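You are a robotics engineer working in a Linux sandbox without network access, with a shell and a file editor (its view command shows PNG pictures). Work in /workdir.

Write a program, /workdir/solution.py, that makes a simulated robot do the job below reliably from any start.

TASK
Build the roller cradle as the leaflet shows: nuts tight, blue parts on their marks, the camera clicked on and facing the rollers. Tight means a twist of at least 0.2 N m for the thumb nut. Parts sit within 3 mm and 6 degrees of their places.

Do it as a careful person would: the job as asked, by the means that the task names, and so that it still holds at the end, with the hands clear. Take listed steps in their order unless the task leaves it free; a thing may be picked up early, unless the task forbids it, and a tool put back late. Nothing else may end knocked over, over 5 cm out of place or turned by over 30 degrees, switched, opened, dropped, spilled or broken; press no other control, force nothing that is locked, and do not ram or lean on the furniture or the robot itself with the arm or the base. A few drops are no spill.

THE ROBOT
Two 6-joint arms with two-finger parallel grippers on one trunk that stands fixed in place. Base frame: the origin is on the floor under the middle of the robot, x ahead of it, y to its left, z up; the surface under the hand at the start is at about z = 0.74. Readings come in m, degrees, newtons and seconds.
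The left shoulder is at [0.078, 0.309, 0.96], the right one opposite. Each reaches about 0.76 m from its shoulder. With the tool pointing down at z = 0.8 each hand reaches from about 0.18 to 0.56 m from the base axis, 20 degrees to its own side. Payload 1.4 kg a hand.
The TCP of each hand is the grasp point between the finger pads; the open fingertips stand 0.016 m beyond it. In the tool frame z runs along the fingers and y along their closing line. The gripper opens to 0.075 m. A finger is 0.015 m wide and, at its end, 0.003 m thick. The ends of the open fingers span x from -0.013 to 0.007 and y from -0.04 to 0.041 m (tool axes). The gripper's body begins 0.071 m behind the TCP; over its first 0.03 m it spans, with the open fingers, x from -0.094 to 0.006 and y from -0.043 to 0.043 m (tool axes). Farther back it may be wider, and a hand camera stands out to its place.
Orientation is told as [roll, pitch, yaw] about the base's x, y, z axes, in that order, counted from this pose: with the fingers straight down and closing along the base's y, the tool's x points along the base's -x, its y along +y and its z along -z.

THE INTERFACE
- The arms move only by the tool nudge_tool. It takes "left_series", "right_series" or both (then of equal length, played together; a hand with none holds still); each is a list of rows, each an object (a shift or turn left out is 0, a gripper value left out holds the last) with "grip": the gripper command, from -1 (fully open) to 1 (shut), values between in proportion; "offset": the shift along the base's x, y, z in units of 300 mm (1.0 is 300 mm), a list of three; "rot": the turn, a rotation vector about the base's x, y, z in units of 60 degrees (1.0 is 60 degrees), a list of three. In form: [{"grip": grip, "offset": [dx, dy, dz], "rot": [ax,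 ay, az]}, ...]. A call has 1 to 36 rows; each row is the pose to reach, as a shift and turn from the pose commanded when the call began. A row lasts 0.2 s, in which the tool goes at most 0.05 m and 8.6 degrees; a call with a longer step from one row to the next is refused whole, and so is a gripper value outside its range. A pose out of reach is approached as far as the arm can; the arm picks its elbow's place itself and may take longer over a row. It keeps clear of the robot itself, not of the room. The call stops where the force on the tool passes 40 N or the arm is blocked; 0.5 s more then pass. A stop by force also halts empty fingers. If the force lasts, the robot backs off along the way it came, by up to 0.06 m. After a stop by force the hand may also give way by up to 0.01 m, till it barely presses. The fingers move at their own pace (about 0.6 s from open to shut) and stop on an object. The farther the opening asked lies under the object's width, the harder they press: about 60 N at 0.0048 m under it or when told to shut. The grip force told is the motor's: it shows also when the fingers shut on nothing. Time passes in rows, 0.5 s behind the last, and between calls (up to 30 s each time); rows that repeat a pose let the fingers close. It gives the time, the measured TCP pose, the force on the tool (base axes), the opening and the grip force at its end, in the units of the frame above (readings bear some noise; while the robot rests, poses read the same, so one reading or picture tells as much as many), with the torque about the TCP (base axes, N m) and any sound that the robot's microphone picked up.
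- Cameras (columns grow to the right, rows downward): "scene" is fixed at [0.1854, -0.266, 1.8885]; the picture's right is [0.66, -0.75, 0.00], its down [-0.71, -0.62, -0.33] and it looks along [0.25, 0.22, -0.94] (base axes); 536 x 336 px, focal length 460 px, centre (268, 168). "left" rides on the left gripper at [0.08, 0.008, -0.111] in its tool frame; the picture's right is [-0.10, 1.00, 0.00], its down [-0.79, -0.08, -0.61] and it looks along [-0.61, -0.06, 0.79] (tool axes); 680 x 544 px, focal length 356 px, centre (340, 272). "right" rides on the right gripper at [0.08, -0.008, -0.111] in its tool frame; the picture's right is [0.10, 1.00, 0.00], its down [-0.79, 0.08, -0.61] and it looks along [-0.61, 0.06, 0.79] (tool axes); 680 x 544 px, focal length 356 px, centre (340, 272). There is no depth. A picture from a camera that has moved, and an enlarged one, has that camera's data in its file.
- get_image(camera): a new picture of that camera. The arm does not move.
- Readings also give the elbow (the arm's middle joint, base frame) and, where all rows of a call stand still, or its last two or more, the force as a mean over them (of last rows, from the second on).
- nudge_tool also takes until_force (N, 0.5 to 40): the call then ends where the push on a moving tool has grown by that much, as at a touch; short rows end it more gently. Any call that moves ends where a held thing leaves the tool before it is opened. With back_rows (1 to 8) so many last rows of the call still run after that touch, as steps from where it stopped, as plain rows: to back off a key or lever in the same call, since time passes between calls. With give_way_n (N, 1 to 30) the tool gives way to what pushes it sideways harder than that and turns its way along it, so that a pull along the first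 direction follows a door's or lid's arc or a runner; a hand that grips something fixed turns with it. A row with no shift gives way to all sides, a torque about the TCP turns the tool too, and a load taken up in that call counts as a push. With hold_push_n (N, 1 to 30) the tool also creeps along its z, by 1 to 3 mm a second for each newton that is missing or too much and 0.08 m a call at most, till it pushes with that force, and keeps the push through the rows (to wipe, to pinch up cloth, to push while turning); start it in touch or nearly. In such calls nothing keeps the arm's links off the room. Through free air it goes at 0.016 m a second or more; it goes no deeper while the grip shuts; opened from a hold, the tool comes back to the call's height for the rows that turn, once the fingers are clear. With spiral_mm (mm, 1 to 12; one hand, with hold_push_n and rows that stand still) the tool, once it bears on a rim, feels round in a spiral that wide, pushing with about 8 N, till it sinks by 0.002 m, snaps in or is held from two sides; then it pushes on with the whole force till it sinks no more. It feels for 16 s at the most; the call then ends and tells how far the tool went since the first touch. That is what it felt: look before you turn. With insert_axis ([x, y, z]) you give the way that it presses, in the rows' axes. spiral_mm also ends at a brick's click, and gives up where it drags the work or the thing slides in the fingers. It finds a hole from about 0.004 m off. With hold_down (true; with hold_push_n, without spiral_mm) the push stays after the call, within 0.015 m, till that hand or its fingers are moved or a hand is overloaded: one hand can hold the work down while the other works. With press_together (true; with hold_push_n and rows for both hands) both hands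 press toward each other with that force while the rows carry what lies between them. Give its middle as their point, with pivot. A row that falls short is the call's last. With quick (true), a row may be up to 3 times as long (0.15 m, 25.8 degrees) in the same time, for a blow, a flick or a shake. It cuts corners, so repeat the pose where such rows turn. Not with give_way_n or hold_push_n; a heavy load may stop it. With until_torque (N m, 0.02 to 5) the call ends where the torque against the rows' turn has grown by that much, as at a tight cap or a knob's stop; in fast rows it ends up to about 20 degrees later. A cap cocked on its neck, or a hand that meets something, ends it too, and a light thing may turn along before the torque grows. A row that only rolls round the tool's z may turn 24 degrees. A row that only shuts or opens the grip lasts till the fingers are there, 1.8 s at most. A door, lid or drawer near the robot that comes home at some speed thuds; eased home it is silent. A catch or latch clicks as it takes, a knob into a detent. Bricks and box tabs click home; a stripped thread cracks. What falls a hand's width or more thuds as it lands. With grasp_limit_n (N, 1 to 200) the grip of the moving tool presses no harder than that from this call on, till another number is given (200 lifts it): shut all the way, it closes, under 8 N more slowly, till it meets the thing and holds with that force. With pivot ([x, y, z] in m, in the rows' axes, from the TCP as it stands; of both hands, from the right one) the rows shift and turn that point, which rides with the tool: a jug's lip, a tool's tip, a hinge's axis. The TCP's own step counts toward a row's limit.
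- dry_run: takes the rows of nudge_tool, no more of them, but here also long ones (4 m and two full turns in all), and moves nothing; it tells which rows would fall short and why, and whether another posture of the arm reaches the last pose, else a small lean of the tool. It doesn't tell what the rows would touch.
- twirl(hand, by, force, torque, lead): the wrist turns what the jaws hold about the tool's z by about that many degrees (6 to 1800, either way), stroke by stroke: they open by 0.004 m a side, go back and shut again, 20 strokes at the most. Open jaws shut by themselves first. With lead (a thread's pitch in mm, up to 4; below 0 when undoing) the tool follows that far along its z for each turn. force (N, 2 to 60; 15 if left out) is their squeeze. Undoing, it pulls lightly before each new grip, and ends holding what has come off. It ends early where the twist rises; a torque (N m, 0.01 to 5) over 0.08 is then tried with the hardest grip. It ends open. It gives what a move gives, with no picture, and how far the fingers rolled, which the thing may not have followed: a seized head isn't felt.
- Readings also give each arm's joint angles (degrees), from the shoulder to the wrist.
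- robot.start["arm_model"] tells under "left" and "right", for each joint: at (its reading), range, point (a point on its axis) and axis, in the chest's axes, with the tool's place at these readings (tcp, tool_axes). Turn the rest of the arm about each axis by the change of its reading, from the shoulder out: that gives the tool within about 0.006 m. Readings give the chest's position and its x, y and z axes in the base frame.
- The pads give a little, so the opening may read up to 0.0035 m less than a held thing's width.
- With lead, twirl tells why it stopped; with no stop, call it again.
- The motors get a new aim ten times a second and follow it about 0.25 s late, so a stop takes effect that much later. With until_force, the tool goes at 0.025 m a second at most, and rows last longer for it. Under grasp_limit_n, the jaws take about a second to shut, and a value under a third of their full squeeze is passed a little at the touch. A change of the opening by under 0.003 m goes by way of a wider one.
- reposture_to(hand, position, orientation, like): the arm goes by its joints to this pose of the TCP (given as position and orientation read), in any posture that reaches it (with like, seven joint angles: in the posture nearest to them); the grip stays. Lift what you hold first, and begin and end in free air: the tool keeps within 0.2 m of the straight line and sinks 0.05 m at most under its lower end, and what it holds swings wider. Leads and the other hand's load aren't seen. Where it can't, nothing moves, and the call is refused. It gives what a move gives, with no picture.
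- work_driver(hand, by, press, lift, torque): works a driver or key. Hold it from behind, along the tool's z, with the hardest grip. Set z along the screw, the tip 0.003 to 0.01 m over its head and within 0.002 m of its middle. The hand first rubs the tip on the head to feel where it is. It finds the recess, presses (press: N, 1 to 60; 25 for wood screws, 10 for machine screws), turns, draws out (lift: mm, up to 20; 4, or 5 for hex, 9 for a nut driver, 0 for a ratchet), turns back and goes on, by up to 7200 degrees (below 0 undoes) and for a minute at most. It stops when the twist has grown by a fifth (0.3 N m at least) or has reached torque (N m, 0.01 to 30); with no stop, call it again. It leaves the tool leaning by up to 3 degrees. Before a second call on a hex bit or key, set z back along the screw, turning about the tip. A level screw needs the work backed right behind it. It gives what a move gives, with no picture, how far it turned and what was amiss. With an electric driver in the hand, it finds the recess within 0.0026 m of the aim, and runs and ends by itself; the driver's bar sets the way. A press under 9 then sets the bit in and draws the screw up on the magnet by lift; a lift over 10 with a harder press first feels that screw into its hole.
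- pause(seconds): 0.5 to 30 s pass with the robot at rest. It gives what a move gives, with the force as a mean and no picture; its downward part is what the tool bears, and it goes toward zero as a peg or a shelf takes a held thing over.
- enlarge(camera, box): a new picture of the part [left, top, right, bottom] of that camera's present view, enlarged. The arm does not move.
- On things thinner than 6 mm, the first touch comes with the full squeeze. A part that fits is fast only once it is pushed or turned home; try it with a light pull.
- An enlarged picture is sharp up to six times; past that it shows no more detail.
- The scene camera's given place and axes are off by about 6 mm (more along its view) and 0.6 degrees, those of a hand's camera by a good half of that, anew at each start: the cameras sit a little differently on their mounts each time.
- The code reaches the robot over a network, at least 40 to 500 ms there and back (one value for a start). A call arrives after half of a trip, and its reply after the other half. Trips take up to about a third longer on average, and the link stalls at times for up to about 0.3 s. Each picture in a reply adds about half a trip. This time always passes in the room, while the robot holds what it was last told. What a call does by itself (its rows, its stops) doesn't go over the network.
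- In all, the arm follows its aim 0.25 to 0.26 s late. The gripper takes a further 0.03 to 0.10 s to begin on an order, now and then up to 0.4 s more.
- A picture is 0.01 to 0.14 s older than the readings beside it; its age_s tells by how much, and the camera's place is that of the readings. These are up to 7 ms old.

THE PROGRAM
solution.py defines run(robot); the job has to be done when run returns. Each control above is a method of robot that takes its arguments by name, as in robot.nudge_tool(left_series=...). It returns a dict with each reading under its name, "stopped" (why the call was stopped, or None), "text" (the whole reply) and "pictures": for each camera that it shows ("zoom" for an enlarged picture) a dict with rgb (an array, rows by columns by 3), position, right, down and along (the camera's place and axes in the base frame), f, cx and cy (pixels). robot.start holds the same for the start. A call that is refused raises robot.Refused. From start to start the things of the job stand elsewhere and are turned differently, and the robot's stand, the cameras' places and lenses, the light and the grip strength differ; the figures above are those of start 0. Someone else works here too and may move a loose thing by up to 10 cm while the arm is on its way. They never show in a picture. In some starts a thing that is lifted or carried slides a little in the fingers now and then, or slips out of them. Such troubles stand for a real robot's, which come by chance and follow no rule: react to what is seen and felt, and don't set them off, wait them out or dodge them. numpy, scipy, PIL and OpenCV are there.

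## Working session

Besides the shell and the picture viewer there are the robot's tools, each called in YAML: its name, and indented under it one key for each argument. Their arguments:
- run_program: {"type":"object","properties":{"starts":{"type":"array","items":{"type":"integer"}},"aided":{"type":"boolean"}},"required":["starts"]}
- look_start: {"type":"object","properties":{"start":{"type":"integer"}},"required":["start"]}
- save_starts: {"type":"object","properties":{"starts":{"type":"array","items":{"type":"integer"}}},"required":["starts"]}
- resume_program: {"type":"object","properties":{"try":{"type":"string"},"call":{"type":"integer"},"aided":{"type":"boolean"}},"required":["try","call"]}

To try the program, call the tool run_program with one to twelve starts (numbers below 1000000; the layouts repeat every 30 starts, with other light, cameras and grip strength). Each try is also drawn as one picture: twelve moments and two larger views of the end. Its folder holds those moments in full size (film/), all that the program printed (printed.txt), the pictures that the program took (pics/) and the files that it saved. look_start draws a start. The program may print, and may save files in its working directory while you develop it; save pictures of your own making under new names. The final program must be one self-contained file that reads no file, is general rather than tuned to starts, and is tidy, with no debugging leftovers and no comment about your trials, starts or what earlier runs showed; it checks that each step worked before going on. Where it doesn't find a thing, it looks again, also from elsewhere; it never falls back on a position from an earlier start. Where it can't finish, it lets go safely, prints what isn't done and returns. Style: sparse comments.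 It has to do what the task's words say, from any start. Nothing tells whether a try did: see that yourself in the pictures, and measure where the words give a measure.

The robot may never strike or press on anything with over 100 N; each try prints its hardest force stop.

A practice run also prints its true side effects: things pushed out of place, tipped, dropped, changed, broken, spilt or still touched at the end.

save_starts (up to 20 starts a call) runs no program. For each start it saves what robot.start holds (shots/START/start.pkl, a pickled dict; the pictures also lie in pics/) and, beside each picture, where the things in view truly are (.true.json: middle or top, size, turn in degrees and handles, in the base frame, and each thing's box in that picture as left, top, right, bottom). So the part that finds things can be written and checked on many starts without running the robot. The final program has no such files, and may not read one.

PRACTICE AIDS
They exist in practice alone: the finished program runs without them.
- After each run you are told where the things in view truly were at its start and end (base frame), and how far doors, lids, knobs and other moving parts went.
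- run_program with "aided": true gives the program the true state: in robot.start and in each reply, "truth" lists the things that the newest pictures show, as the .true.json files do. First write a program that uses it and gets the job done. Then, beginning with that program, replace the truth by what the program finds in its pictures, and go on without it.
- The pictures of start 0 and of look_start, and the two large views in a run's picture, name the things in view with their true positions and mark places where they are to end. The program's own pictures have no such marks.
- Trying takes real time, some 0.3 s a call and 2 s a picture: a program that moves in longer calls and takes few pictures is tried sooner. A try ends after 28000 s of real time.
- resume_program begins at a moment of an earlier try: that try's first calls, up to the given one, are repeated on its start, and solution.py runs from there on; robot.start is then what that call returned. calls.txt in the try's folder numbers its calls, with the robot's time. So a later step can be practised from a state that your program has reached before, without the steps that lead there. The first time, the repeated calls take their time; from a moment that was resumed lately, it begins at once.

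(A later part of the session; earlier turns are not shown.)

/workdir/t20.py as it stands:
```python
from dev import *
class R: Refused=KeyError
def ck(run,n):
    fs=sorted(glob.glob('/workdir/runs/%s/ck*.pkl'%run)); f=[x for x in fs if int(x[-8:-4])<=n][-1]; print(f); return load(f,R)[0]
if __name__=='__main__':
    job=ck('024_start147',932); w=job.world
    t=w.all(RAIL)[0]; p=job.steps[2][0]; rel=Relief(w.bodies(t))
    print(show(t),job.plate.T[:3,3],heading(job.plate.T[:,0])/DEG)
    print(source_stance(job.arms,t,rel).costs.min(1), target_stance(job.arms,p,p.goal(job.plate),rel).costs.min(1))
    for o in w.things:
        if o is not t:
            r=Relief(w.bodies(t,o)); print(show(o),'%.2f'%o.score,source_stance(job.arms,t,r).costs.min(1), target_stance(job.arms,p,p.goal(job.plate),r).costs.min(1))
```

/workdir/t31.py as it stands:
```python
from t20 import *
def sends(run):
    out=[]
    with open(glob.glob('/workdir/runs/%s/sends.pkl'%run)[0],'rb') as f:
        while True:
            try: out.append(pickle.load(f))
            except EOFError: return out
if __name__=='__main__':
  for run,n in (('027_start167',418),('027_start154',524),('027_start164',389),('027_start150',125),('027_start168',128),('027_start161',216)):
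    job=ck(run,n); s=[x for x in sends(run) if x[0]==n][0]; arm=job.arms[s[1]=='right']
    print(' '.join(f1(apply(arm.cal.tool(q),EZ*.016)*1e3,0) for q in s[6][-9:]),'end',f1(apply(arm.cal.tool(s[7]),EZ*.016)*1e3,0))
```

```bash
cd /workdir; cat src/m_job.py
```

```text
# ---------------------------------------------------------------- handling parts

def clearance(thing, tool):
    """How far the tool must rise for its fingertips to be level with the thing's top."""
    return max(apply(thing.T, thing.shape.corners)[:, 2].max() - apply(tool, finger_points(0))[:, 2].min(), 0)


class Hands(Eyes):
    def find_again(self, arm, view, thing, least):
        score = self.see(arm, view, [thing], least)
        if score is not None and score < least:
            self.world.refute(thing)
            self.lost = thing.centre
            raise Trouble(f'the {thing.kind.name} is not where it was')

    def take_hold(self, thing, carry):
        arm, kind, world = carry.arm, thing.kind, self.world

        def grasp():
            return kind.nearest_twin(thing.T, carry.start) @ carry.approach

        height, planned, self.recent = clearance(thing, grasp()), strain(arm, grasp()[None]), []
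        self.travel(arm, arm.above(grasp(), height + 0.025), carry.opening)
        view = self.look(arm)
        self.find_again(arm, view, thing, 0.5)
        self.review(arm, view, [t for t in world.things if t.kind.pinches and not t.built and 0 < norm(t.centre - thing.centre) < 0.15])
        if not Relief(world.bodies(thing)).admits(shifted(grasp(), EZ * 0.003)[None], carry.opening - MM)[0]:
            raise Trouble(f'something stands too near the {kind.name}')
        if strain(arm, grasp()[None]) > planned + 2.5:
            raise Trouble(f'the {kind.name} needs another grasp')
        arm.glide([arm.above(grasp(), height + 0.005)])
        slack = np.clip((carry.opening - carry.width) / MM / 8, 0.6, 2)
        arm.settle(arm.cal.tool(arm.above(grasp(), height + 0.003)), (slack, slack, 2.5, 1.5, 1.5, 1.5))
        arm.glide([arm.above(grasp(), h) for h in np.linspace(height, 0.002, int(height / 0.008) + 2)[1:]])
        self.find_again(arm, self.look(arm, thing.centre, 1.5), thing, 0.4)
        arm.settle(grasp())
        before = inv(arm.tool) @ kind.nearest_twin(thing.T, carry.start)
        arm.grip(0)
        if not -4.5 * MM < arm.gap - carry.width < 2 * MM or arm.gap < 2 * MM:
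            arm.grip(carry.opening)
            raise Trouble(f'the {kind.name} is not gripped')
        offset = difference(before @ carry.approach, np.eye(4)) * (1, 0, 1, 0, 1, 0)
        arm.held, arm.hold, arm.width = thing, moved(np.eye(4), offset) @ inv(carry.grasp), carry.width

    def pick(self, thing, carry):
        self.take_hold(thing, carry)
        arm, kind = carry.arm, thing.kind
        low = arm.tool[2, 3]
        arm.rise(0.032 if kind is RAIL else 0.04)
        if arm.tool[2, 3] < low + 0.018:
            self.let_go(arm, carry.opening)
            raise Trouble(f'the {kind.name} is stuck')
        self.look(arm, apply(arm.carried, thing.shape.centre), 1 if kind is RAIL else 1.8)

    def press(self, arm, T, force):
        """Lowers the held thing toward T and gives how far it stays above that."""
        path = arm.line(T @ inv(arm.hold), 3)
        arm.move(arm.led(path) + [arm.pushing(path[-1], force, arm.hold[:3, 3])] * 2)
        return (arm.carried - T)[2, 3]

    def let_go(self, arm, opening):
        thing = arm.held
        thing.T, arm.held = arm.carried, None
        arm.move([arm.q])
        arm.grip(opening)
        arm.rise(clearance(thing, arm.tool) + 0.02, step=8)

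    def bring(self, arm, stance, height):
        """Carries the held thing over a stance, which is planned anew if the thing has slid in the fingers."""
        for _ in range(3):
            hold, (T, tool, opening) = arm.hold, stance().chosen(0, 0)
            self.travel(arm, arm.above(tool, height + 0.025))
            self.look(arm)
            if (np.abs(difference(arm.hold, hold)) < 3.5 * UNITS).all():
                break
        arm.glide([arm.above(T @ inv(arm.hold), height + h * MM) for h in (20, 12, 5, 0)])
        return T, opening

    def set_down(self, arm, wish=None):
        """Puts the held thing on the table, in the pose wished for if the hold allows that."""
        thing, relief = arm.held, Relief(self.world.bodies(arm.held))

        def stance():
            stances = [] if wish is None else [Stance([arm], thing.kind, wish, relief, grasps=arm.grasps)]
            if not stances or np.isinf(stances[0].costs.min()):
                stances = stopovers(self.world, [arm], thing.kind, relief, thing.kind.rests, arm.grasps)
            best = min(stances, key=lambda s: s.costs.min() + 9 * (s.T[2, 2] < 0.9), default=None)
            if best is None or np.isinf(best.costs.min()):
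                raise Trouble(f'there is no free place for the {thing.kind.name}')
            return best

        T, opening = self.bring(arm, stance, 0.015)
        arm.glide(arm.line(shifted(T, EZ * 0.007) @ inv(arm.hold), 6))
        self.press(arm, shifted(T, -EZ * MM), -EZ * 2)
        self.let_go(arm, opening)
        thing.T, thing.level, thing.doubt = T, True, 3.0
        self.find_again(arm, self.look(arm), thing, 0.5)

    def align(self, arm, goal, height, zoom=1.8, limits=(0.5, 0.5, 1.3, 1, 1, 0.7)):
        """Holds the thing so far above its goal, by sight."""
        for _ in range(5):
            self.look(arm, apply(goal(), EZ * (height + 0.01)), zoom)
            T, point = shifted(goal(), EZ * height) @ inv(arm.hold), arm.hold[:3, 3]
            if np.abs(arm.miss(T, point, limits)[0]).max() < 1.4:
                return
            arm.settle(T, limits, point)
            limits = np.multiply(limits, (1.05, 1.05, 1.1, 1.3, 1.3, 1.15))

    def insert(self, arm, place, goal, rest):
        """Brings the held thing down, past each rim in turn, till it is `rest` above its goal."""
        def height():
            return (arm.carried - goal())[2, 3]

        def lower(level):
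            if height() > level + 0.008:
                arm.glide(arm.line(shifted(goal(), EZ * (level + 0.005)) @ inv(arm.hold), 3))
            T = shifted(goal(), EZ * level)
            arm.settle(T @ inv(arm.hold), (0.6, 0.6, 1.2, 2, 2, 1.3), arm.hold[:3, 3], 4)
            if height() > level + 0.002:
                self.press(arm, T, -EZ * 1.5)
            return height() < max(level + 0.002, min(place.entries[-1] - 0.004, 0.005))

        for _ in range(6):
            self.align(arm, goal, place.entries[0] + 0.003)
            down = all(lower(level) for level in [*(place.entries - 0.004), rest])
            if arm.clicked or down and norm((arm.carried - goal())[:2, 3]) < 0.004:
                return
            arm.rise(max(place.entries[0] + 0.004 - height(), 0.003))
        raise Trouble(f'the {place.kind.name} does not go in')

    def insert_rail(self, arm, place, goal):
        """The rail is tipped so that one edge dips between the brackets, laid against them and righted."""
        def tipped(angle, way):
            return turned(goal(), goal()[:3, 0] * -way * angle * DEG, apply(goal(), EY * way * 10 * MM))

        top = place.entries[0]
        strains = {way: strain(arm, (shifted(tipped(14, way), EZ * top) @ inv(arm.hold))[None])[0] for way in (1, -1)}
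        ways = [way for way in sorted(strains, key=strains.get) if strains[way] <= min(strains.values()) + 1]
        for way in (ways * 5)[:5]:
            side = goal()[:3, 1] * way
            self.align(arm, lambda: shifted(tipped(14, way), -side * 0.003), top + 0.004, 1, (0.8, 0.8, 1.5, 0.4, 1, 0.4))
            for angle, depth, back, push in ((14, 5, 3, 0), (14, 8, 0, 3), (7, 14, 0, 2), (0, 20, 0, 0)):
                self.press(arm, shifted(tipped(angle, way), EZ * (top - depth * MM) - side * back * MM), side * push - EZ * angle / 5)
            self.look(arm)
            if (arm.carried - goal())[2, 3] < top - 0.012 and self.lay_rail(arm, place, goal):
                return
            arm.rise(top + 0.012 - (arm.carried - goal())[2, 3])
        raise Trouble('the rail does not go in')

    def lay_rail(self, arm, place, goal):
        """Its ends are out of sight; one that comes down on its pin shows in the rail's slope."""
        for _ in range(8):
            self.align(arm, goal, place.entries[1] + 0.004, 1, (2, 0.6, 2, 0.8, 4, 2))
            if self.press(arm, goal(), -EZ * 5) < 0.002:
                return True
            self.look(arm)
            arm.hold = arm.hold @ pose(EX * np.sign(arm.carried[2, 0]) * 0.002)

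    def click(self, arm, goal):
        for force in (1, 2, 3, 4.5, 6, 9, 13, 18):
            if not arm.clicked:
                arm.move([arm.pushing(arm.joints(goal() @ inv(arm.hold)), -EZ * force, arm.hold[:3, 3])] * 2)
        arm.move([arm.q])
        if not arm.clicked:
            raise Trouble('the camera does not click')

    def slide_to(self, arm, mark):
        self.align(arm, lambda: arm.held.kind.nearest_twin(mark, arm.carried), 0.5 * MM, 1.5, (0.8, 0.5, 1, 1, 1, 1.5))

    def stroke(self, arm, seat, grasp, angles, heights, force=0, **options):
        """Turns the hand about the stud, easing in and out, from the first angle and height to the last."""
        def path(rows):
            shares = (1 - np.cos(np.linspace(0, math.pi, rows + 1))) / 2
            a, h = (np.interp(shares, np.linspace(0, 1, len(v)), v) for v in (angles, heights))
            return [arm.joints(shifted(turned(seat, -EZ * a[k]), EZ * h[k]) @ grasp) for k in range(rows + 1)]

        way = path(int(12 * np.abs(np.diff(path(12), axis=0) / PACE).max()) + 2)[1:]
        return arm.send([arm.pushing(q, EZ * force) for q in arm.led(way)] + [way[-1]], **options)

    def start_nut(self, arm, seat):
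        arm.grip(LIGHT_GRIP)
        self.stroke(arm, seat, inv(arm.hold), (0, 70 * DEG), (THREAD, THREAD - 70 * DEG * LEAD), -3)
        self.let_go(arm, WIDE_GRIP)

    def screw(self, nut, seat):
        arm, grasp, seat, span = plan_strokes(self.arms, Relief(self.world.bodies(nut)), seat)
        nut.T, nut.level, nut.doubt = shifted(seat, EZ * (nut.T - seat)[2, 3]), False, 1.5
        self.travel(arm, arm.above(nut.T @ grasp, 0.02), WIDE_GRIP)
        self.run_down(arm, nut, seat, grasp, span)
        begin, span = easiest_stretch(arm, seat, grasp, span)
        self.turn_open(arm, seat, grasp, (0, begin))
        self.tighten(arm, nut, turned(seat, -EZ * begin), grasp, span)
        arm.held, arm.hold = nut, inv(arm.tool) @ seat
        self.let_go(arm, WIDE_GRIP)
        return arm

    def straddle(self, arm, tool):
        if not arm.settle(tool, (2, 2, 1.6, 2, 2, 5)):
            raise Trouble('the fingers do not get to the thumb nut')

    def turn_open(self, arm, seat, grasp, angles, height=0):
        arm.grip(WIDE_GRIP)
        self.stroke(arm, seat, grasp, angles, height + np.array([2, 5, 5, 4, 0.5]) * MM, quick=True)

    def run_down(self, arm, nut, seat, grasp, span):
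        """Stroke by stroke, with a grip that slips before the thread suffers."""
        seated = False
        for k in range(int(1.5 * THREAD / LEAD / span) + 4):
            if k % 3 == 0 or seated:
                self.find_again(arm, self.look(arm, nut.centre, 1.8), nut, 0.45)
            height = max((nut.T - seat)[2, 3], 0)
            self.straddle(arm, shifted(seat, EZ * height) @ grasp)
            if seated and height < 0.8 * MM:
                return
            arm.grip(LIGHT_GRIP)
            pace = {'quick': True} if height > span * LEAD + 0.5 * MM else {'until_torque': 0.1}
            seated = self.stroke(arm, seat, grasp, (0, span), (height, max(height - span * LEAD, 0)), **pace) or height < span * LEAD
            angle = (heading(seat[:, 0]) - heading((arm.tool @ inv(grasp))[:, 0]) + 1) % (2 * math.pi) - 1
            height = max(height - angle * LEAD, 0)
            nut.T = shifted(seat, EZ * height)
            self.turn_open(arm, seat, grasp, (min(angle, span), 0), height)
        raise Trouble('the thumb nut does not run down')

    def tighten(self, arm, nut, seat, grasp, span):
        """Step by step with the hardest grip, till the joints' lag and the torque reading both show the twist."""
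        for _ in range(int(450 * DEG / span) + 1):
            self.find_again(arm, self.look(arm, nut.centre, 1.8), nut, 0.45)
            self.straddle(arm, seat @ grasp)
            arm.grip(0)
            angle = twist = 0
            while angle < span:
                angle = min(angle + (10 if twist < TIGHT / 2 else 4) * DEG, span)
                arm.move([arm.joints(turned(seat, -EZ * angle) @ grasp)] * 2)
                twist = arm.twist(apply(seat @ grasp, TIP))
                if twist > TIGHT and arm.torque[2] > 0.6 * TIGHT:
                    return
            arm.move([arm.q])
            self.turn_open(arm, seat, grasp, (span, 0))
        raise Trouble('the thumb nut does not get tight')


# ---------------------------------------------------------------- the job

PATIENCE = 12


class Job(Hands):
    def __init__(self, robot):
        super().__init__(robot)
        self.steps, self.lost = leaflet_steps(), None

    @property
    def places(self):
        return [place for step in self.steps for place in step]

    def loose_at(self, place):
        return next((t for t in self.world.all(place.kind) if not t.built and norm((t.T - place.goal(self.plate))[:3, 3]) < 0.011), None)

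    def choose(self, places):
        """The loose thing that suits the first of these places best, with the others in mind."""
        world, kind = self.world, places[0].kind
        things = [t for t in world.all(kind) if not t.built]
        if not things:
            raise Trouble(f'no loose {kind.name} is found')
        sources = [Stance(self.arms, kind, t.T, Relief(world.bodies(t))).costs for t in things]
        relief = Relief(world.bodies(*things))
        targets = [Stance(self.arms, kind, p.goal(self.plate), relief).costs for p in places if p.kind is kind][:len(things)]
        costs = np.array([[min((s + t).min(), min(s.min(), 20) + min(t.min(), 20) + 2 * REGRASP) for s in sources] for t in targets])
        costs[0] *= 1.1
        return things[min(itertools.permutations(range(len(things))), key=lambda p: sum(c[i] for c, i in zip(costs, p)))[0]]

    def obstacle(self, thing, place):
        """A loose part that is in the way of taking the thing to its place."""
        world, goal = self.world, place.goal(self.plate)
        loose = [t for t in world.things if t.kind.pinches and not t.built and t is not thing and t.kind is not ROLLER]
        for other in loose:
            if not Relief([other.body]).spares(goal[None], thing.shape.skin[0], 8, -2)[0]:
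                return other

        def cost(*gone):
            relief = Relief(world.bodies(thing, *gone))
            return (min(source_stance(self.arms, thing, relief).costs.min(), 30)
                    + min(target_stance(self.arms, place, goal, relief).costs.min(), 30))

        near = [t for t in loose if min(norm(t.centre - p) for p in (thing.centre, goal[:3, 3])) < 0.2 + t.shape.radius]
        if near and cost() > cost(*near) + 6:
            return min(near, key=lambda t: cost(t) - cost(*[o for o in near if o is not t]))

    def seat(self, arm, place):
        thing, kind, relief = arm.held, place.kind, Relief(self.world.bodies(arm.held))

        def stance():
            for slack in (0, 1.5 * MM, 3 * MM):
                found = target_stance([arm], place, shifted(place.goal(self.plate), EZ * slack), relief, arm.grasps)
                if np.isfinite(found.costs.min()):
                    return found
            raise Trouble(f'the {kind.name} sits badly in the fingers')

        def goal():
            return kind.nearest_twin(place.goal(self.plate), end)

        end, opening = self.bring(arm, stance, place.entries[0] + 0.012)
        arm.clicked = False
        if kind is RAIL:
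            self.insert_rail(arm, place, goal)
        else:
            self.insert(arm, place, goal, {NUT: THREAD, CAMERA: 0.002}.get(kind, 0))
        if kind is BRACKET:
            self.press(arm, goal(), goal()[:3, 1] * 2 - EZ * 1.5)
        if kind is CAMERA:
            self.click(arm, goal)
            place.base.thing.doubt = 1.5
        place.tried = True
        if kind is NUT:
            return self.start_nut(arm, goal())
        self.leave(arm, place, opening)
        self.accept(arm, thing, place)

    def leave(self, arm, place, opening):
        """Lets go; what rides on the rail is first slid to its mark."""
        try:
            if place.kind in (SADDLE, STOP, POST, CAMERA):
                self.slide_to(arm, place.mark(self.plate))
        finally:
            self.let_go(arm, opening)

    def accept(self, arm, thing, place):
        thing.T, thing.level, thing.doubt = place.kind.nearest_twin(place.goal(self.plate), thing.T), False, 1.5
        self.find_again(arm, self.look(arm, thing.centre, 1 if place.kind is RAIL else 1.6), thing, 0.45)
        if not place.holds(thing, self.plate):
            raise Trouble(f'the {place.kind.name} is not in its place')
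        place.fill(thing)

    def astray(self, place):
        return place.kind.colour == BLUE and abs((inv(place.mark(self.plate)) @ place.thing.T)[0, 3]) > min(1.3 + 0.2 * place.slides, 2.5) * MM

    def true_up(self, place):
        """Slides a blue part along the rail to its mark; the post goes by the camera once that is on."""
        place.slides += 1
        handle = next((p for p in self.places if p.base is place and p.kind is CAMERA and p.thing), place)
        stance = Stance(self.arms, handle.kind, handle.thing.T, Relief(self.world.bodies(handle.thing)))
        carry = Carry(self.arms, stance, stance)
        if np.isinf(carry.cost):
            raise Trouble(f'no grasp reaches the {handle.kind.name}')
        self.take_hold(handle.thing, carry)
        self.leave(carry.arm, handle, carry.opening)
        self.accept(carry.arm, place.thing, place)

    def recover(self):
        """Frees the hands and looks for what was lost."""
        world = self.world
        for arm in self.arms:
            if arm.held and not arm.holding:
                self.lost = arm.carried[:3, 3] * FLAT + EZ * PLATE_TOP
                world.things.remove(arm.held)
                arm.held = None
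            if arm.tool[2, 3] < TABLE_Z + 0.15:
                arm.rise(0.05)
            if arm.held:
                thing = arm.held
                self.set_down(arm)
                world.things.remove(thing)
                self.lost = thing.centre
        for place in self.places:
            if place.thing not in world.things:
                place.thing = None
        self.inspect([p for p in self.places if p.tried and not p.thing])
        if self.lost is not None:
            lost, self.lost = self.lost, None
            self.hunt(lost)
        if world.lacking(PARTS):
            self.overview()
            self.search(PARTS)

    def inspect(self, places):
        """Looks from above whether these places have their parts, and how those stand."""
        world, seen = self.world, set()
        for roll, doubt in ((0, 2), (-60, 4), (60, 4)):
            view = point = None
            for place in sorted(places, key=lambda p: p.mark(self.plate)[1, 3]):
                goal = place.goal(self.plate)
                if not view or norm(goal[:2, 3] - point[:2]) > 0.07:
                    point = goal[:3, 3]
                    arm = self.look_at(point, 0.24, roll)
                    view = arm and self.look(arm)
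                thing = place.thing or self.loose_at(place) or Thing(place.kind, goal)
                thing.level, thing.doubt = thing.built and not roll, doubt
                if view and (self.see(arm, view, [thing]) or 0) > 0.5:
                    seen.add(thing)
                    if place.holds(thing, self.plate):
                        world.things += [thing] * (thing not in world.things)
                        places.remove(place)
                        if place.kind is not NUT:
                            place.fill(thing)
        for place in places:
            if place.thing in seen:
                place.thing.built = False
            elif place.thing:
                world.things.remove(place.thing)
            place.thing = None

    def advance(self, places):
        """Does one move toward filling the first of these places."""
        place, goal = places[0], places[0].goal(self.plate)
        nut = place.kind is NUT and self.loose_at(place)
        if nut:
            return self.accept(self.screw(nut, goal), nut, place)
        thing = self.choose(places)
        obstacle = self.obstacle(thing, place)
        carry = plan_carry(self.world, self.arms, *([obstacle] if obstacle else [thing, place, goal]))
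        if carry is None:
            self.world.refute(obstacle or thing)
            self.lost = (obstacle or thing).centre
            raise Trouble(f'no grasp reaches the {(obstacle or thing).kind.name}')
        self.pick(obstacle or thing, carry)
        if carry.end is goal:
            self.seat(carry.arm, place)
        else:
            self.set_down(carry.arm, carry.end)

    def next_move(self):
        """Gives True once there is nothing left to do."""
        for place in self.places:
            if place.thing and place.kind.colour != BLUE:
                place.thing.T = place.kind.nearest_twin(place.goal(self.plate), place.thing.T)
        astray = [p for p in self.places if p.thing and self.astray(p)]
        unfinished = next(filter(None, ([p for p in step if not p.thing] for step in self.steps)), [])
        if astray and not any(p.base is astray[0] for p in unfinished):
            self.true_up(astray[0])
        elif unfinished:
            self.advance(unfinished)
        else:
            self.inspect([p for p in self.places if p.kind in RIDERS])
            return all(p.thing and not self.astray(p) for p in self.places)

    def assemble(self):
        patience, most, troubled = PATIENCE, 0, False
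        while patience:
            try:
                if troubled:
                    self.recover()
                troubled = False
                if not self.surveyed:
                    self.survey()
                if self.next_move():
                    return
            except (Trouble, self.robot.Refused) as trouble:
                print(f'Trying again: {trouble}.')
                troubled = self.plate is not None
            built = sum(bool(p.thing) for p in self.places)
            patience, most = PATIENCE if built > most else patience - 1, max(built, most)

    def withdraw(self):
        """Empties the hands, takes them clear and tells what is not done."""
        for arm in self.arms * 3:
            try:
                if arm.held:
                    self.set_down(arm)
                if arm.tool[2, 3] < TABLE_Z + 0.15:
                    arm.rise(0.05)
                self.park(arm)
            except (Trouble, self.robot.Refused):
                arm.held = arm.held if arm.holding else None
        undone = [p.kind.name for p in self.places if not p.thing or self.astray(p)]
        print('Not in place: ' + ', '.join(undone) + '.' if undone else 'The cradle is built.')


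def run(robot):
    job = Job(robot)
    try:
        job.assemble()
    finally:
        job.withdraw()
```

```bash
cd /workdir; cat src/l_eyes.py; cat dev.py
```

```text
# ---------------------------------------------------------------- looking

class Eyes:
    """Keeps the world and the arms' calibration in step with the pictures."""

    def __init__(self, robot):
        self.robot, self.world = robot, World()
        self.arms = [Arm(robot, 'left'), Arm(robot, 'right')]
        self.plate, self.surveyed, self.recent = None, False, []

    def travel(self, arm, q, opening=None):
        for other in self.arms:
            if other is not arm and q is not arm.home:
                self.park(other)
        if arm.parked:
            arm.anchor()
        way = plan_way(arm, Relief(self.world.bodies(arm.held)), q, opening)
        arm.glide(np.vstack([arm.eased(a, b) for a, b in zip(way, way[1:])]), opening)

    def park(self, arm):
        if not arm.parked:
            self.travel(arm, arm.home)

    def scene_view(self):
        """The scene camera's picture, pieced together from enlargements."""
        view = View(self.robot.get_image(camera='scene')['pictures']['scene'])
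        size = np.array(view.rgb.shape[1::-1])
        k = int(np.clip(math.ceil(1000 * norm(view.T[:3, 3] - (0.5, 0, TABLE_Z)) / view.f), 2, 4))
        tiles, counts = np.unique(view.project(GRID[16:310:7, 30:-50:9]).reshape(-1, 2) * k // size, axis=0, return_counts=True)
        view.rgb = cv2.resize(view.rgb, None, fx=k, fy=k, interpolation=cv2.INTER_CUBIC)
        for tile in tiles[(counts > 8) & (tiles >= 0).all(1) & (tiles < k).all(1)].astype(int):
            left, top, right, bottom = box = np.concatenate([tile * size, (tile + 1) * size])
            sharp = np.asarray(self.robot.enlarge(camera='scene', box=(box / k).tolist())['pictures']['zoom']['rgb'])
            coarse = view.rgb[top:bottom, left:right]
            coarse[:] = np.minimum(cv2.resize(sharp, size) * coarse.mean((0, 1)) / sharp.mean((0, 1)), 255)
        view.f, view.c = view.f * k, (view.c + 0.5) * k - 0.5
        return view

    def robot_bodies(self, looking=None):
        bodies = [body for arm in self.arms if arm is not looking for body in arm.bodies()]
        if looking:
            bodies += finger_bodies(looking.tool, looking.gap) + [(PALM, looking.tool), (DECK, looking.cal.base)]
        return bodies

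    def blockers(self, arm, *but):
        if arm and arm.held:
            arm.held.T = arm.carried
        return self.robot_bodies(arm) + [t.body for t in self.world.things if t not in but and t.kind not in (PLATE, BOARD)]

    def see_fingers(self, arm, view):
        cal, tool = arm.cal, arm.tool
        H = np.eye(cal.x.size)[6 * cal.CAMERA:6 * cal.CAMERA + 6]
        B = -lever(-view.T[:3, 3]) @ np.kron(np.eye(2), tool[:3, :3]) @ cal.doubt(H)
        fit = Fit(view, finger_bodies(tool, arm.gap), [(B, (0, 1)), (freedom(tool[:3, 3], 0.5, 0.3), (0, 1))], [(PALM, tool)])
        if fit.search().refine().support.min() > 0.4:
            cal.learn(H, fit.x[:6], fit.cov[:6, :6])
            view.T = arm.tool @ cal.mount
        return fit

    def see(self, arm, view, things, least=0.5):
        """Fits the things and the camera's pose together; gives the first one's score, or None if it is hidden."""
        first, blockers = things[0], self.blockers(arm, *things)
        bodies = [(t.shape, self.world.settled(t)) for t in things]
        if colour_match(view, *bodies[0], blockers)[1] < (0.08 if first is self.plate else 0.2):
            return None
        freedoms = [(loose_freedom(*body, t.doubt, t.level), [k]) for k, (t, body) in enumerate(zip(things, bodies)) if t.doubt]
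        freedoms += [(slide(self.plate.T[:3, 0] * 2.5), [k]) for k, t in enumerate(things) if t.built and t.kind in RIDERS]
        if arm:
            H = arm.cal.sensitivity(*arm.state)
            freedoms.append((-lever(-arm.tool[:3, 3]) @ arm.cal.doubt(H), range(len(things))))
        fit = best_fit(view, bodies, freedoms, blockers)
        score = fit.support[0] * ramp(colour_match(view, first.shape, fit.poses()[0], blockers)[0], 0.2, 0.55)
        if score > least:
            if arm:
                arm.cal.learn(H, fit.x[-6:], fit.cov[-6:, -6:])
                before, view.T = view.T, arm.tool @ arm.cal.mount
            for thing, T, support in zip(things, fit.poses(), fit.support):
                if thing.doubt and support > least:
                    thing.T = view.T @ inv(before) @ T if arm else T
        return score

    def see_hold(self, arm, view):
        """Finds how the held thing sits in the fingers."""
        tool, thing, blockers = arm.tool, arm.held, self.blockers(arm, arm.held)
        if not arm.holding:
            raise Trouble(f'the {thing.kind.name} has slipped')
        fits, sinking = [], unit(tool[:3, 1] * tool[2, 1] - EZ) * MM
        for k, drop in ((1, 0), (3, 0), (3, 8), (3, 16), (3, 24), (3, 32)):
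            B = freedom(apply(tool, PAD), np.array([1.5 * k, 0.6, 1.5 * k]), np.array([1.2, 3.5 * k, 1.2]), tool)
            fits.append(best_fit(view, [(thing.shape, shifted(arm.carried, sinking * drop))], [(B, [0])], blockers))
            if fits[-1].support[0] > 0.7 + 0.1 * (k > 1):
                break
        fit = fits[np.argmax([f.support[0] - 0.02 * n for n, f in enumerate(fits)])]
        if fit.support[0] < 0.4:
            raise Trouble(f'the {thing.kind.name} is not seen in the fingers')
        arm.hold = inv(tool) @ fit.poses()[0]

    def look(self, arm, point=None, zoom=1):
        view = arm.picture(point, zoom)
        built = [t for t in self.world.things if t.built and t is not arm.held and view.shows(t.centre)
                 and (t.kind not in RIDERS or norm(t.centre - view.T[:3, 3]) < 0.25)]
        self.see(arm, view, [self.plate] + built)
        for thing in built:
            if thing.kind.colour == BLUE:
                self.see(arm, view, [thing], 0.7)
        if arm.held:
            self.see_hold(arm, view)
        return view

    def review(self, arm, view, things):
        """Corrects these things by the picture, and forgets those that are plainly not there."""
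        for thing in things:
            near = not arm or norm(thing.centre - view.T[:3, 3]) < 0.42
            if near and colour_match(view, *thing.body, self.blockers(arm, thing))[1] > 0.5:
                score = self.see(arm, view, [thing], 0.6 if arm else 0.5) or 0
                if score > 0.6 and arm:
                    thing.doubt, thing.score = min(thing.doubt, 3), max(thing.score, score)
                elif score < 0.4 and thing.kind.pinches and (arm and thing.score < 0.7 or bare_at(view, thing)):
                    self.world.things.remove(thing)

    def scan(self, arm, view):
        """Goes over all that a hand's picture shows."""
        world = self.world
        self.review(arm, view, [t for t in world.things if not t.built and t.kind not in (PLATE, LEAFLET)])
        finder = Finder(world, view, self.robot_bodies(arm), self.recent)
        self.recent = self.recent[-2:] + [(view, finder.robot)]
        finder.find([BOARD], 0.08, 0.012, 0.55, 2)
        finder.find_parts(0.62)
        finder.find_on_plate(0.65)
        world.unchecked *= 1 - sample(finder.unexplained, view.project(GRID)) * view.shows(GRID, 50) * (
            np.linalg.norm(GRID - view.T[:3, 3], axis=-1) < 0.42)

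    def look_at(self, point, distance=0.28, roll=0):
        """Brings the nearer hand's camera over the point; gives that arm, or None."""
        for arm in sorted(self.arms, key=lambda a: norm(point - ARM_BASE[a.side]) + 0.1 * norm(point - a.tool[:3, 3])):
            q = plan_view(arm, Relief(self.world.bodies()), point, distance, roll)
            if q is not None:
                self.travel(arm, q, OPEN)
                return arm

    def scan_at(self, point, distance=0.28):
        arm = self.look_at(point, distance)
        if arm:
            self.scan(arm, self.look(arm))
        self.world.unchecked[np.linalg.norm((GRID - point) * FLAT, axis=-1) < 0.06] = 0

    def hunt(self, point):
        """Looks at a place from several sides, as long as parts lack."""
        for aside in ((0, 0, 0), (0, 0.1, 0), (0, -0.1, 0), (-0.08, 0, 0)):
            self.scan_at(point + aside, 0.26)
            if not self.world.lacking(PARTS) and all(t.doubt <= 3 for t in self.world.things if norm(t.centre - point) < 0.05):
                break

    def calibrate(self, arm):
        for x, distance, roll in ((60, 0.3, 0), (0, 0.26, 70), (110, 0.24, -70), (60, 0.22, 20)):
            point = apply(self.plate.T, -EX * arm.sign * x * MM)
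            q = plan_view(arm, Relief(self.world.bodies()), point, distance, roll * arm.sign)
            if q is not None:
                self.travel(arm, q, 0.05)
                view = arm.picture()
                self.see_fingers(arm, view)
                if (self.see(arm, view, [self.plate]) or 0) > 0.5 and self.lettering(view, 1) > 3 * self.lettering(view, -1) + 0.01:
                    self.plate.T = self.plate.T @ PLATE.twins[1]
                if roll == 20:
                    self.scan(arm, view)

    def lettering(self, view, side):
        """How much print runs along that side of the plate; the names of its marks belong on the -y side."""
        band = apply(self.plate.T, np.array(list(itertools.product(range(-160, 160), side * np.arange(49, 59), [0]))) * MM)
        ink = cv2.morphologyEx(view.tones[..., 2], cv2.MORPH_TOPHAT, np.ones((5, 5)))
        return (sample(ink, view.project(band)) * view.shows(band)).mean()

    def find_plate(self, view):
        world = self.world
        Finder(world, view, self.robot_bodies()).find_furniture()
        Finder(world, view, []).find_furniture()
        for arm in self.arms:
            if world.lacking([PLATE, LEAFLET]):
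                self.travel(arm, LOOKOUT * (-arm.sign, 1, 1, 1, 1, 1), OPEN)
                Finder(world, arm.picture(), self.robot_bodies(arm)).find_furniture()
                self.park(arm)
        if world.lacking([PLATE]):
            raise Trouble('the plate is not found')
        self.plate = world.all(PLATE)[0]
        T = PLATE.nearest_twin(self.plate.T, standing(0, 0, 0, -math.pi / 2))
        self.plate.T, self.plate.doubt = standing(*T[:2, 3], PLATE_TOP, heading(T[:, 0])), 0

    def overview(self):
        for arm in self.arms:
            self.park(arm)
        world, view = self.world, self.scene_view()
        if self.plate is None:
            self.find_plate(view)
        for thing in [t for t in world.things if t.kind.pinches and not t.built and bare_at(view, t)]:
            world.things.remove(thing)
        finder = Finder(world, view, self.robot_bodies())
        finder.find_parts(Finder.GOOD)
        finder.find_parts()
        known = Finder(world, view, []).unexplained
        world.unchecked = cv2.erode(np.where(view.shows(GRID), sample(known * (1 - view.colours[..., WOOD]), view.project(GRID)), 1), None)

    def search(self, kinds):
        """Looks closely at what is only roughly known and, while one of these kinds lacks, at what is not yet seen."""
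        world, tried = self.world, []
        likely = (REACH < 0.77) & (GRID[..., 0] > 0.19) & (np.abs(GRID[..., 1]) < 0.62)
        for _ in range(24):
            hand = max(self.arms, key=lambda a: norm(a.q - a.home)).tool[:3, 3]
            rough = [t for t in world.things if t.doubt > 3 and t.kind is not LEAFLET and t not in tried]
            unseen = world.unchecked * likely * (0.3 + world.table) * (Relief(world.bodies()).under(GRID, 4) < PLATE_TOP + MM)
            unseen = cv2.GaussianBlur(unseen, (0, 0), 12)
            if rough:
                tried.append(min(rough, key=lambda t: norm(t.centre - hand)))
                self.scan_at(np.mean([t.centre for t in rough if norm(t.centre - tried[-1].centre) < 0.17], axis=0))
                if tried[-1].doubt > 3 and tried[-1].kind.pinches:
                    world.things = [t for t in world.things if t is not tried[-1]]
                    self.hunt(tried[-1].centre)
            elif world.lacking(kinds) and unseen.max() > 0.02:
                self.scan_at(GRID[np.unravel_index(unseen.argmax(), unseen.shape)])
            else:
                return

    def survey(self):
        self.overview()
        for arm in self.arms:
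            self.calibrate(arm)
        self.surveyed = True
        self.search(PARTS)
# dev harness: logging, overlays, checkpoints
import sys, os, io, time, pickle, traceback, functools, resource
os.environ['OPENBLAS_NUM_THREADS']='1'
import lib
from lib import *
cv2.setNumThreads(1)
S=type('S',(),{})(); S.n=0; S.t=0; S.pic=0; S.depth=0; S.job=None; S.f=None; S.truth=None; S.ck=0
def log(*a):
    if S.f is None: S.f=open('log.txt','a',buffering=1)
    print('%4d %6.1f %s'%(S.n,S.t,' '*S.depth)+' '.join(str(x) for x in a),file=S.f)
def f1(v,n=1): return '['+' '.join('%.*f'%(n,x) for x in np.ravel(v))+']'
class Rob:
    def __init__(s,r): s.r=r; s.start=r.start; s.Refused=r.Refused
    def __getattr__(s,name):
        f=getattr(s.r,name)
        def g(**k):
            S.n+=1
            try: r=f(**k)
            except s.Refused as e: log('REFUSED',name,e); raise
            S.t=r.get('t',S.t) or S.t; S.last=r
            if r.get('truth'): S.truth=r['truth']
            if name in('get_image','enlarge'): S.pic+=1
            else:
                h=k.get('hand') or ('left' if 'left_series' in k else 'right')
                x=[l for l in r['text'].replace('\n','. ').split('. ') if any(w in l.lower() for w in('sound','heard','click','thud','crack','reach'))]
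                log('.',name[:5],h[0],len(k.get(h+'_series',())),f1(np.array(r[h+'_position'])*1e3),'F',f1(r[h+'_force'],0),'Tz %.2f'%r[h+'_ft_torque'][2],'gap %.1f %.0fN'%(r[h+'_finger_gap']*1e3,r[h+'_gripper_force']),'STOP '+r['stopped'] if r['stopped'] else '',*x)
            return r
        return g
def show(x):
    if isinstance(x,Thing): return '<%s %s>'%(x.kind.name,f1(x.centre*1e3,0))
    if isinstance(x,Place): return '<at %s %s>'%(x.kind.name,f1(x.local[:2,3]*1e3,0))
    if isinstance(x,Arm): return x.side
    if isinstance(x,Carry): return '<carry %s %.1f w%.0f o%.0f lean %.0f to %s>'%(x.arm.side,x.cost,x.width*1e3,x.opening*1e3,lean_of(x.start@x.grasp)/DEG,f1(x.end[:3,3]*1e3,0))
    if isinstance(x,(float,np.floating)): return '%.4g'%x
    if isinstance(x,(bool,np.bool_,int,str)): return str(x)
    if isinstance(x,(tuple,list)) and x and isinstance(x[0],(Thing,Carry,Place)): return show(x[0])
    return ''
def trace(o,*names):
    for n in names:
        if not hasattr(o,n): continue
        def mk(f,n):
            def g(*a,**k):
                log('>',n,*[s for s in map(show,a) if s]); S.depth+=1; c=time.process_time()
                try: r=f(*a,**k)
                except Trouble as e:
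                    if not hasattr(e,'told'): e.told=1; log('TROUBLE',e); S.troubles.append('%d %s'%(S.n,str(e)[:40]))
                    if len(S.troubles)>S.limit: raise Enough()
                    raise
                finally: S.depth-=1
                c=time.process_time()-c
                if show(r) or c>3: log('<',n,show(r),'cpu %.0f'%c if c>3 else '')
                return r
            return g
        setattr(o,n,mk(getattr(o,n),n))
KINDS=PARTS+[PLATE,LEAFLET,BOARD,RACK,FULL_RACK]
def nm(s): return next((k.name.split()[-1] for k in KINDS if k.shape is s),'?')
_bf=lib.best_fit
def bf(view,bodies,freedoms,blockers,*a,**k):
    fit=_bf(view,bodies,freedoms,blockers,*a,**k); n=nm(bodies[0][0])
    os.makedirs('o',exist_ok=True); cv2.imwrite('o/%04d_%s.jpg'%(S.n,n),draw(fit)[...,::-1],[cv2.IMWRITE_JPEG_QUALITY,90])
    c=pose(bodies[0][0].centre) if n!='plate' else inv(bodies[0][1])@view.T@pose(EZ*.15)
    log('fit',n,'sup %.2f seen %d'%(fit.support[0],fit.seen[0]),'d',f1(difference(fit.poses()[0]@c,bodies[0][1]@c)/UNITS),'x2 %.0f'%(fit.x@fit.x))
    return fit
lib.best_fit=bf
_st=Arm.settle
def st(self,T,allowed=(0.8,0.8,1,1,1,1),point=PAD,*a,**k):
    n=S.n; m0=self.miss(T,point,np.ones(6))[0]; r=_st(self,T,allowed,point,*a,**k); log('settle',S.n-n,f1(m0),'->',f1(self.miss(T,point,np.ones(6))[0]),'' if r else 'FAIL'); return r
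Arm.settle=st
_sd=Arm.send
def sd(self,aims,opening=None,**o):
    q0,a0,t0=self.q,self.aim,S.t; r=_sd(self,aims,opening,**o)
    with open('sends.pkl','ab') as f: pickle.dump((S.n,self.side,t0,S.t,q0,a0,np.array(aims),self.q,self.held and self.held.kind.name,self.resting(self.q)-self.q,r,[x.name for x in traceback.extract_stack()[-9:-1]]),f)
    return r
Arm.send=sd
_pic=Arm.picture
def pic(self,*a,**k):
    v=_pic(self,*a,**k); os.makedirs('s',exist_ok=True)
    with open('s/%04d.pkl'%S.n,'wb') as f:
        w=S.job.world; b,t=w.bare,w.table; w.bare,w.table=np.packbits(b),np.packbits(t)
        Pk(f).dump((S.job,self.side,v.T,v.f,v.c,cv2.imencode('.jpg',v.rgb,[cv2.IMWRITE_JPEG_QUALITY,97,cv2.IMWRITE_JPEG_SAMPLING_FACTOR,0x111111])[1])); w.bare,w.table=b,t
    return v
Arm.picture=pic
class Pk(pickle.Pickler):
    def persistent_id(s,o):
        if isinstance(o,Rob): return 'r'
        if o is getattr(S.job,'recent',0): return 'e'
        if isinstance(o,Kind): return 'k%d'%KINDS.index(o)
        if isinstance(o,Shape): return 's%d'%[k.shape for k in KINDS].index(o)
def load(path,robot=None):
    class U(pickle.Unpickler):
        def persistent_load(s,p): return [] if p=='e' else robot if p=='r' else KINDS[int(p[1:])] if p[0]=='k' else KINDS[int(p[1:])].shape
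    return U(open(path,'rb')).load()
def snap(run,n):
    job,side,T,f,c,jpg=load(glob.glob('/workdir/runs/%s/s/%04d.pkl'%(run,n))[0]); v=View.__new__(View); v.T,v.f,v.c,v.rgb=T,f,c,cv2.imdecode(jpg,1)
    w=job.world; w.bare,w.table=[np.unpackbits(x).reshape(GRID.shape[:2]) for x in (w.bare,w.table)]
    return job,job.arms[side=='right'],v
def checkpoint(extra=None):
    with open('ck%04d.pkl'%S.n,'wb') as f: Pk(f).dump((S.job,extra))
    log('CHECKPOINT',S.n)
trace(Job,'survey','calibrate','choose','pick','bring','align','press','let_go','seat','build','travel','set_down','recover','screw','stroke','tighten','search','inspect','click','clear','fetch','insert','insert_rail','overview','scan_at','obstacle','true_up','advance','accept','withdraw','slide_to','hunt','lay_rail')
trace(Arm,'twist')
trace(lib,'plan_carry')
class Enough(BaseException): pass
S.limit=6; S.troubles=[]
_nm=Job.next_move
def nmv(job):
    if not any(p.tried for p in job.places): log('world',*['%s%.0f/%.0f'%(show(t),t.score*100,t.doubt) for t in job.world.things],'lack',[k.name for k in job.world.lacking(KINDS[:-1])])
    checkpoint()
    if sum(bool(p.thing) for p in job.places)>=S.upto: raise Enough()
    return _nm(job)
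Job.next_move=nmv; S.upto=99
_fill=Place.fill
def fill(p,t):
    _fill(p,t); P=S.job.plate; log('BUILT',show(p),f1(difference(inv(P.T)@t.T,inv(P.T)@p.kind.nearest_twin(p.mark(P),t.T))/UNITS))
Place.fill=fill
lib.print=lambda *a: (log('PRINT',*a), 'again' in a[0] or print(*a))
def full(job,x=None):
    job.assemble(); job.withdraw()
def main(robot,fn,ck=None):
    r=Rob(robot); t0=time.time()
    try:
        if ck: S.job,extra=load(glob.glob('/workdir/runs/'+ck)[0],r); S.n=int(ck[-8:-4])
        else:
            if 'left' not in r.start['pictures']: r.start['pictures']={s:robot.get_image(camera=s)['pictures'][s] for s in ('left','right')}
            S.job,extra=Job(r),None
            for a in S.job.arms: a.first_view.rgb=np.zeros(a.first_view.rgb.shape[:2]+(0,),np.uint8)
        fn(S.job,extra)
    except (Exception,Enough): log(traceback.format_exc()); print(traceback.format_exc()[-100:].strip())
    print(S.troubles,end=' ')
    print('calls',S.n,'pics',S.pic,'t %.0f real %.0f cpu %.0f'%(S.t,time.time()-t0,time.process_time()),'MB',resource.getrusage(0).ru_maxrss//1024)
```

```bash
cd /workdir; cat src/j_arm.py; cat t34.py; cat t36.py; cat lg.sh
```

```text
# ---------------------------------------------------------------- moving a soft arm

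STIFFNESS = np.array([80, 80, 80, 10, 10, 10])
FRICTION = np.array([0.2, 0.65, 0.6, 0.33, 0.4, 0.45]) * DEG
PACE = np.array([2.5, 3, 5, 5.5, 5.5, 22]) * DEG
LOOKOUT = np.array([35, -15, 95, 80, 0, 0]) * DEG
JOINT_SETS = np.array(list(itertools.product((0, 1), repeat=6))[1:])


class Trouble(Exception):
    """A step did not go as planned."""


def orientation_of(T):
    R = T[:3, :3] @ DOWN
    return [math.degrees(a) for a in (math.atan2(R[2, 1], R[2, 2]), -math.asin(R[2, 0]), math.atan2(R[1, 0], R[0, 0]))]


def row_length(A, B):
    return (np.linalg.norm(difference(A, B).reshape(2, 3), axis=1) / (0.047, 8.1 * DEG)).max()


class Arm:
    def __init__(self, robot, side):
        self.robot, self.side, self.sign = robot, side, 1 if side == 'left' else -1
        self.home = np.array([75 * self.sign, -8, 100, 80, 0, 30 * self.sign]) * DEG
        self.q = self.read(robot.start)
        self.aim, self.play_side, self.opening = self.q, np.zeros(6), OPEN
        self.first_view = View(robot.start['pictures'][side])
        self.cal = Calibration(side, inv(forward(side, self.q)[0]) @ self.first_view.T)
        self.kicks = np.array([FRICTION, FRICTION]) * 1.1
        self.held, self.hold, self.width, self.clicked = None, None, 0, False
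        self.anchor()

    def read(self, reply):
        """Takes in the readings and gives the joint angles that agree best with them."""
        side, s = self.side, self.sign
        self.gap, self.torque = reply[side + '_finger_gap'], reply[side + '_ft_torque']
        a, (roll, pitch, yaw) = reply[side + '_joint angles'], np.array(reply[side + '_orientation']) * DEG
        q = np.array([-s * a[0], a[1], a[3], a[4], s * (a[5] - 90), -s * a[6]]) * DEG
        T = pose(reply[side + '_position'], rot(EZ * yaw) @ rot(EY * pitch) @ rot(EX * roll) @ DOWN)
        J = jacobian(side, q) / UNITS[:, None]
        return q + np.linalg.solve(J.T @ J + np.eye(6) * 2 / DEG ** 2, J.T @ (difference(T, forward(side, q)[0]) / UNITS))

    def note(self, reply):
        q = self.read(reply)
        self.play_side = np.clip(self.play_side + (q - self.q) / (0.2 * DEG), -1, 1)
        self.cal.forget(1 - 0.97 * math.exp(-norm(q - self.q) / (40 * DEG)))
        self.q, self.clicked = q, self.clicked or 'snap' in reply['text'] or 'click' in reply['text']

    def anchor(self):
        """Makes the commanded pose the present one, so that it is known again."""
        T = forward(self.side, self.q)[0]
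        self.aim = self.q
        try:
            self.note(self.robot.reposture_to(hand=self.side, position=T[:3, 3].tolist(), orientation=orientation_of(T)))
        except self.robot.Refused:
            pass

    @property
    def state(self):
        return self.q, self.play_side, self.aim - self.q

    @property
    def tool(self):
        return self.cal.tool(*self.state)

    @property
    def parked(self):
        return np.abs(self.q - self.home).max() < 3 * DEG

    @property
    def carried(self):
        return self.tool @ self.hold

    @property
    def holding(self):
        return self.gap > max(self.width - 6 * MM, 2 * MM)

    @property
    def grasps(self):
        return inv(self.hold)[None], np.array([self.width]), np.zeros(1)

    def bodies(self):
        return arm_bodies(self.side, self.q + self.cal.x[Calibration.ZERO], self.gap)

    def send(self, aims, opening=None, **options):
        """Commands the joint angles row by row; gives the reason if the robot stopped short."""
        self.opening = self.opening if opening is None else float(np.clip(opening, 0, OPEN))
        path, todo = [(self.aim, forward(self.side, self.aim)[0])], [np.clip(q, *LIMITS.T) for q in aims][::-1]
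        while todo:
            T = forward(self.side, todo[-1])[0]
            excess = row_length(T, path[-1][1]) / (3 if options.get('quick') else 1)
            if excess > 1:
                todo.append(path[-1][0] + (todo[-1] - path[-1][0]) / math.ceil(excess * 1.05))
            else:
                path.append((todo.pop(), T))
        for k in range(1, len(path), 36):
            steps = [difference(T, path[k - 1][1]) for _, T in path[k:k + 36]]
            rows = [{'offset': (d[:3] / 0.3).tolist(), 'rot': (d[3:] / (60 * DEG)).tolist(), 'grip': 1 - 2 * self.opening / OPEN}
                    for d in steps]
            reply = self.robot.nudge_tool(**{self.side + '_series': rows}, **options)
            self.note(reply)
            self.aim = path[k + len(rows) - 1][0]
            stopped = reply['stopped'] or 'out of reach' * ('out of reach' in reply['text'])
            if stopped:
                self.anchor()
                return stopped

    def move(self, aims, opening=None, **options):
        stopped = self.send(aims, opening, **options)
        if stopped:
            raise Trouble(stopped)

    def grip(self, opening, **options):
        self.send([self.aim], opening, **options)

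    def pushing(self, q, force, point=PAD, torque=(0, 0, 0)):
        """The aim at which the arm, standing at q, presses with this force through a point of the tool's frame."""
        J = lever(forward(self.side, q)[0][:3, :3] @ point) @ jacobian(self.side, q)
        return q + J.T @ np.append(force, torque) / STIFFNESS

    def twist(self, point):
        """The motors' clockwise torque about an upright axis through the point; a joint counts the less, the more friction it has."""
        J = lever(point - self.tool[:3, 3]) @ jacobian(self.side, self.q)
        A = np.vstack([J.T / (STIFFNESS * FRICTION)[:, None], np.eye(6)[3:5] / 0.15])
        return -np.linalg.lstsq(A, np.append((self.aim - self.q) / FRICTION, (0, 0)), rcond=None)[0][5]

    def resting(self, q):
        return self.pushing(q, EZ * self.held.kind.weight, apply(self.hold, self.held.shape.centre)) if self.held else q

    def led(self, path):
        """Aims that lead the joints along the path against their friction."""
        steps = np.diff([self.q] + list(path), axis=0)
        return [self.resting(q) + FRICTION * np.clip(d * len(path) / (0.4 * DEG), -1, 1) for q, d in zip(path, steps)]

    def eased(self, a, b):
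        """Rows from one set of joint angles to another that begin and end slowly."""
        poses = [forward(self.side, q)[0] for q in np.linspace(a, b, 7)]
        rows = np.arange(int(6.3 * max(row_length(*pair) for pair in zip(poses, poses[1:]))) + 3) + 0.5
        speeds = np.minimum(np.minimum(rows, rows[::-1]), 2)
        return a + np.outer(np.cumsum(speeds) / speeds.sum(), b - a)

    def glide(self, path, opening=None):
        aims = self.led(path)
        self.move(aims + [aims[-1], self.resting(path[-1])], opening)

    def joints(self, T):
        if self.cal.room(T)[1] < 0:
            raise Trouble('a place is out of reach')
        return self.cal.joints(T)

    def line(self, T, step=12, start=None):
        start = self.tool if start is None else start
        way = difference(T, start)
        n = int(np.abs(way / UNITS * (1, 1, 1, 2, 2, 2)).max() / step) + 1
        return [self.joints(moved(start, way * (k + 1) / n)) for k in range(n)]

    def above(self, T, height):
        """Joint angles with the tool that far over T; the shoulder lifts it where a straight lift is out of reach."""
        straight = next((h for h in np.linspace(height, 0, 9) if self.cal.room(shifted(T, EZ * h))[0][2] > 28 * DEG
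                         and self.cal.room(shifted(T, EZ * h))[1] > 2 * DEG), 0)
        q = self.cal.joints(shifted(T, EZ * straight))
        q[1] -= (height - straight) / norm((T[:3, 3] - ARM_BASE[self.side])[:2])
        return q

    def rise(self, height, opening=None, step=12):
        T, n = self.tool, int(height / (step * MM)) + 1
        self.glide([self.above(T, height * (k + 1) / n) for k in range(n)], opening)

    def miss(self, T, point, allowed):
        """The error at a point of the tool's frame and how the joints change it, in units of what is allowed."""
        tool = self.tool
        scale = lever(tool[:3, :3] @ point) / (np.array(allowed) * UNITS)[:, None]
        return scale @ difference(T, tool), scale @ jacobian(self.side, self.q)

    def settle(self, T, allowed=(0.8, 0.8, 1, 1, 1, 1), point=PAD, tries=8):
        """Taps single joints over their friction till the tool is within so many mm and degrees of T."""
        for k in range(tries):
            miss, J = self.miss(T, point, allowed)
            if np.abs(miss).max() < 1 + 0.1 * k:
                return True
            if k == 4 and np.abs(miss).max() > 2.5:
                self.anchor()
            Js = J * JOINT_SETS[:, None]
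            steps = np.linalg.solve(Js.transpose(0, 2, 1) @ Js + np.eye(6) / (3 * DEG) ** 2, (miss @ Js)[..., None])[..., 0]
            step = steps[np.argmin(((steps @ J.T - miss) ** 2).sum(1) + ((Js * 0.025 * DEG) ** 2).sum((1, 2)))]
            if np.abs(step).max() > 0.9 * DEG:
                self.glide([self.q + step])
                continue
            before, which = self.q, ((step > 0).astype(int), range(6))
            rest = self.resting(before + step)
            self.move([rest + np.sign(step) * self.kicks[which] + 0.5 * step, rest])
            self.kicks[which] += 0.7 * np.clip(np.sign(step) * (before + step - self.q), -0.15 * DEG, 0.2 * DEG)
            self.kicks = np.clip(self.kicks, 0.4 * FRICTION, 2.2 * FRICTION)
        return np.abs(self.miss(T, point, allowed)[0]).max() < 2

    def picture(self, point=None, zoom=1):
        if zoom > 1:
            view = copy.copy(self.first_view)
            view.T = self.tool @ self.cal.mount
            size = np.array(view.rgb.shape[1::-1])
            corner = np.clip(view.project(point) - size / zoom / 2, 0, size - size / zoom).astype(int)
            box = corner.tolist() + (corner + size / zoom).astype(int).tolist()
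            view = View(self.robot.enlarge(camera=self.side, box=box)['pictures']['zoom'])
        else:
            view = View(self.robot.get_image(camera=self.side)['pictures'][self.side])
        view.T = self.tool @ self.cal.mount
        return view
from t31 import *
import re
def tw(side,q,aim,sm=0.15):
    T=forward(side,q)[0]
    J=lever(T[:3,:3]@TIP)@jacobian(side,q)
    A=np.vstack([J.T/(STIFFNESS*FRICTION)[:,None],np.eye(6)[3:5]/sm])
    return -np.linalg.lstsq(A,np.append((aim-q)/FRICTION,(0,0)),rcond=None)[0][5]
for run in sorted(glob.glob('/workdir/runs/%s_*'%sys.argv[1])):
    run=run.split('/')[-1]; L={int(l[:4]):l for l in open('/workdir/runs/%s/log.txt'%run) if ' . nudge' in l}
    print(run[-3:],end=': ')
    ss=[s for s in sends(run) if 'tighten' in s[11]]
    for i,s in enumerate(ss):
        if 'grip' in s[11]: print('|',end=' '); continue
        if i+3<len(ss) and ss[i+3][0]==s[0]+3 and s[0]%5: continue
        print('%.0f/%.0f'%(100*tw(s[1],s[7],s[6][-1]),100*float(re.search('Tz (\\S+)',L[s[0]])[1])),end=' ')
    print()
from t20 import *
import re
for run in sorted(glob.glob('/workdir/runs/02[47]_*')):
    run=run.split('/')[-1]; held=None; first=0
    for l in open('/workdir/runs/%s/log.txt'%run):
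        m=re.search('> pick <([a-z ]+) \\[',l)
        if m: kind=m[1].split()[-1]; held=None; ph='pick'
        if re.search('> (seat|set_down)',l): held=kind; first=0
        if '> let_go' in l: held=None
        m=re.search('fit (\\w+) sup (\\S+) seen (\\d+) d \\[(.*)\\]',l)
        if m and held==m[1]:
            d=np.array(m[4].split(),float); first=first or int(l[:4])
            if (norm(d[:3])>4 or norm(d[3:])>5 or float(m[2])<.6) and int(m[3])>35 and held!='rail': print(run[-3:],l[:4],'first' if first==int(l[:4]) else '     ',m[0])
#!/bin/bash
# lg.sh RUNGLOB FROM TO [all]
awk -v a=$2 -v b=$3 '$1+0>=a && $1+0<=b' /workdir/runs/$1/log.txt | grep -v "> travel\|> choose\|> obstacle\|> plan_carry\|CHECKP" | if [ -z "$4" ]; then grep -v " \. nudge.*N $\|fit plate sup 0.[89]"; else cat; fi | sed 's/  */ /g' | cut -c1-${W:-170}
```

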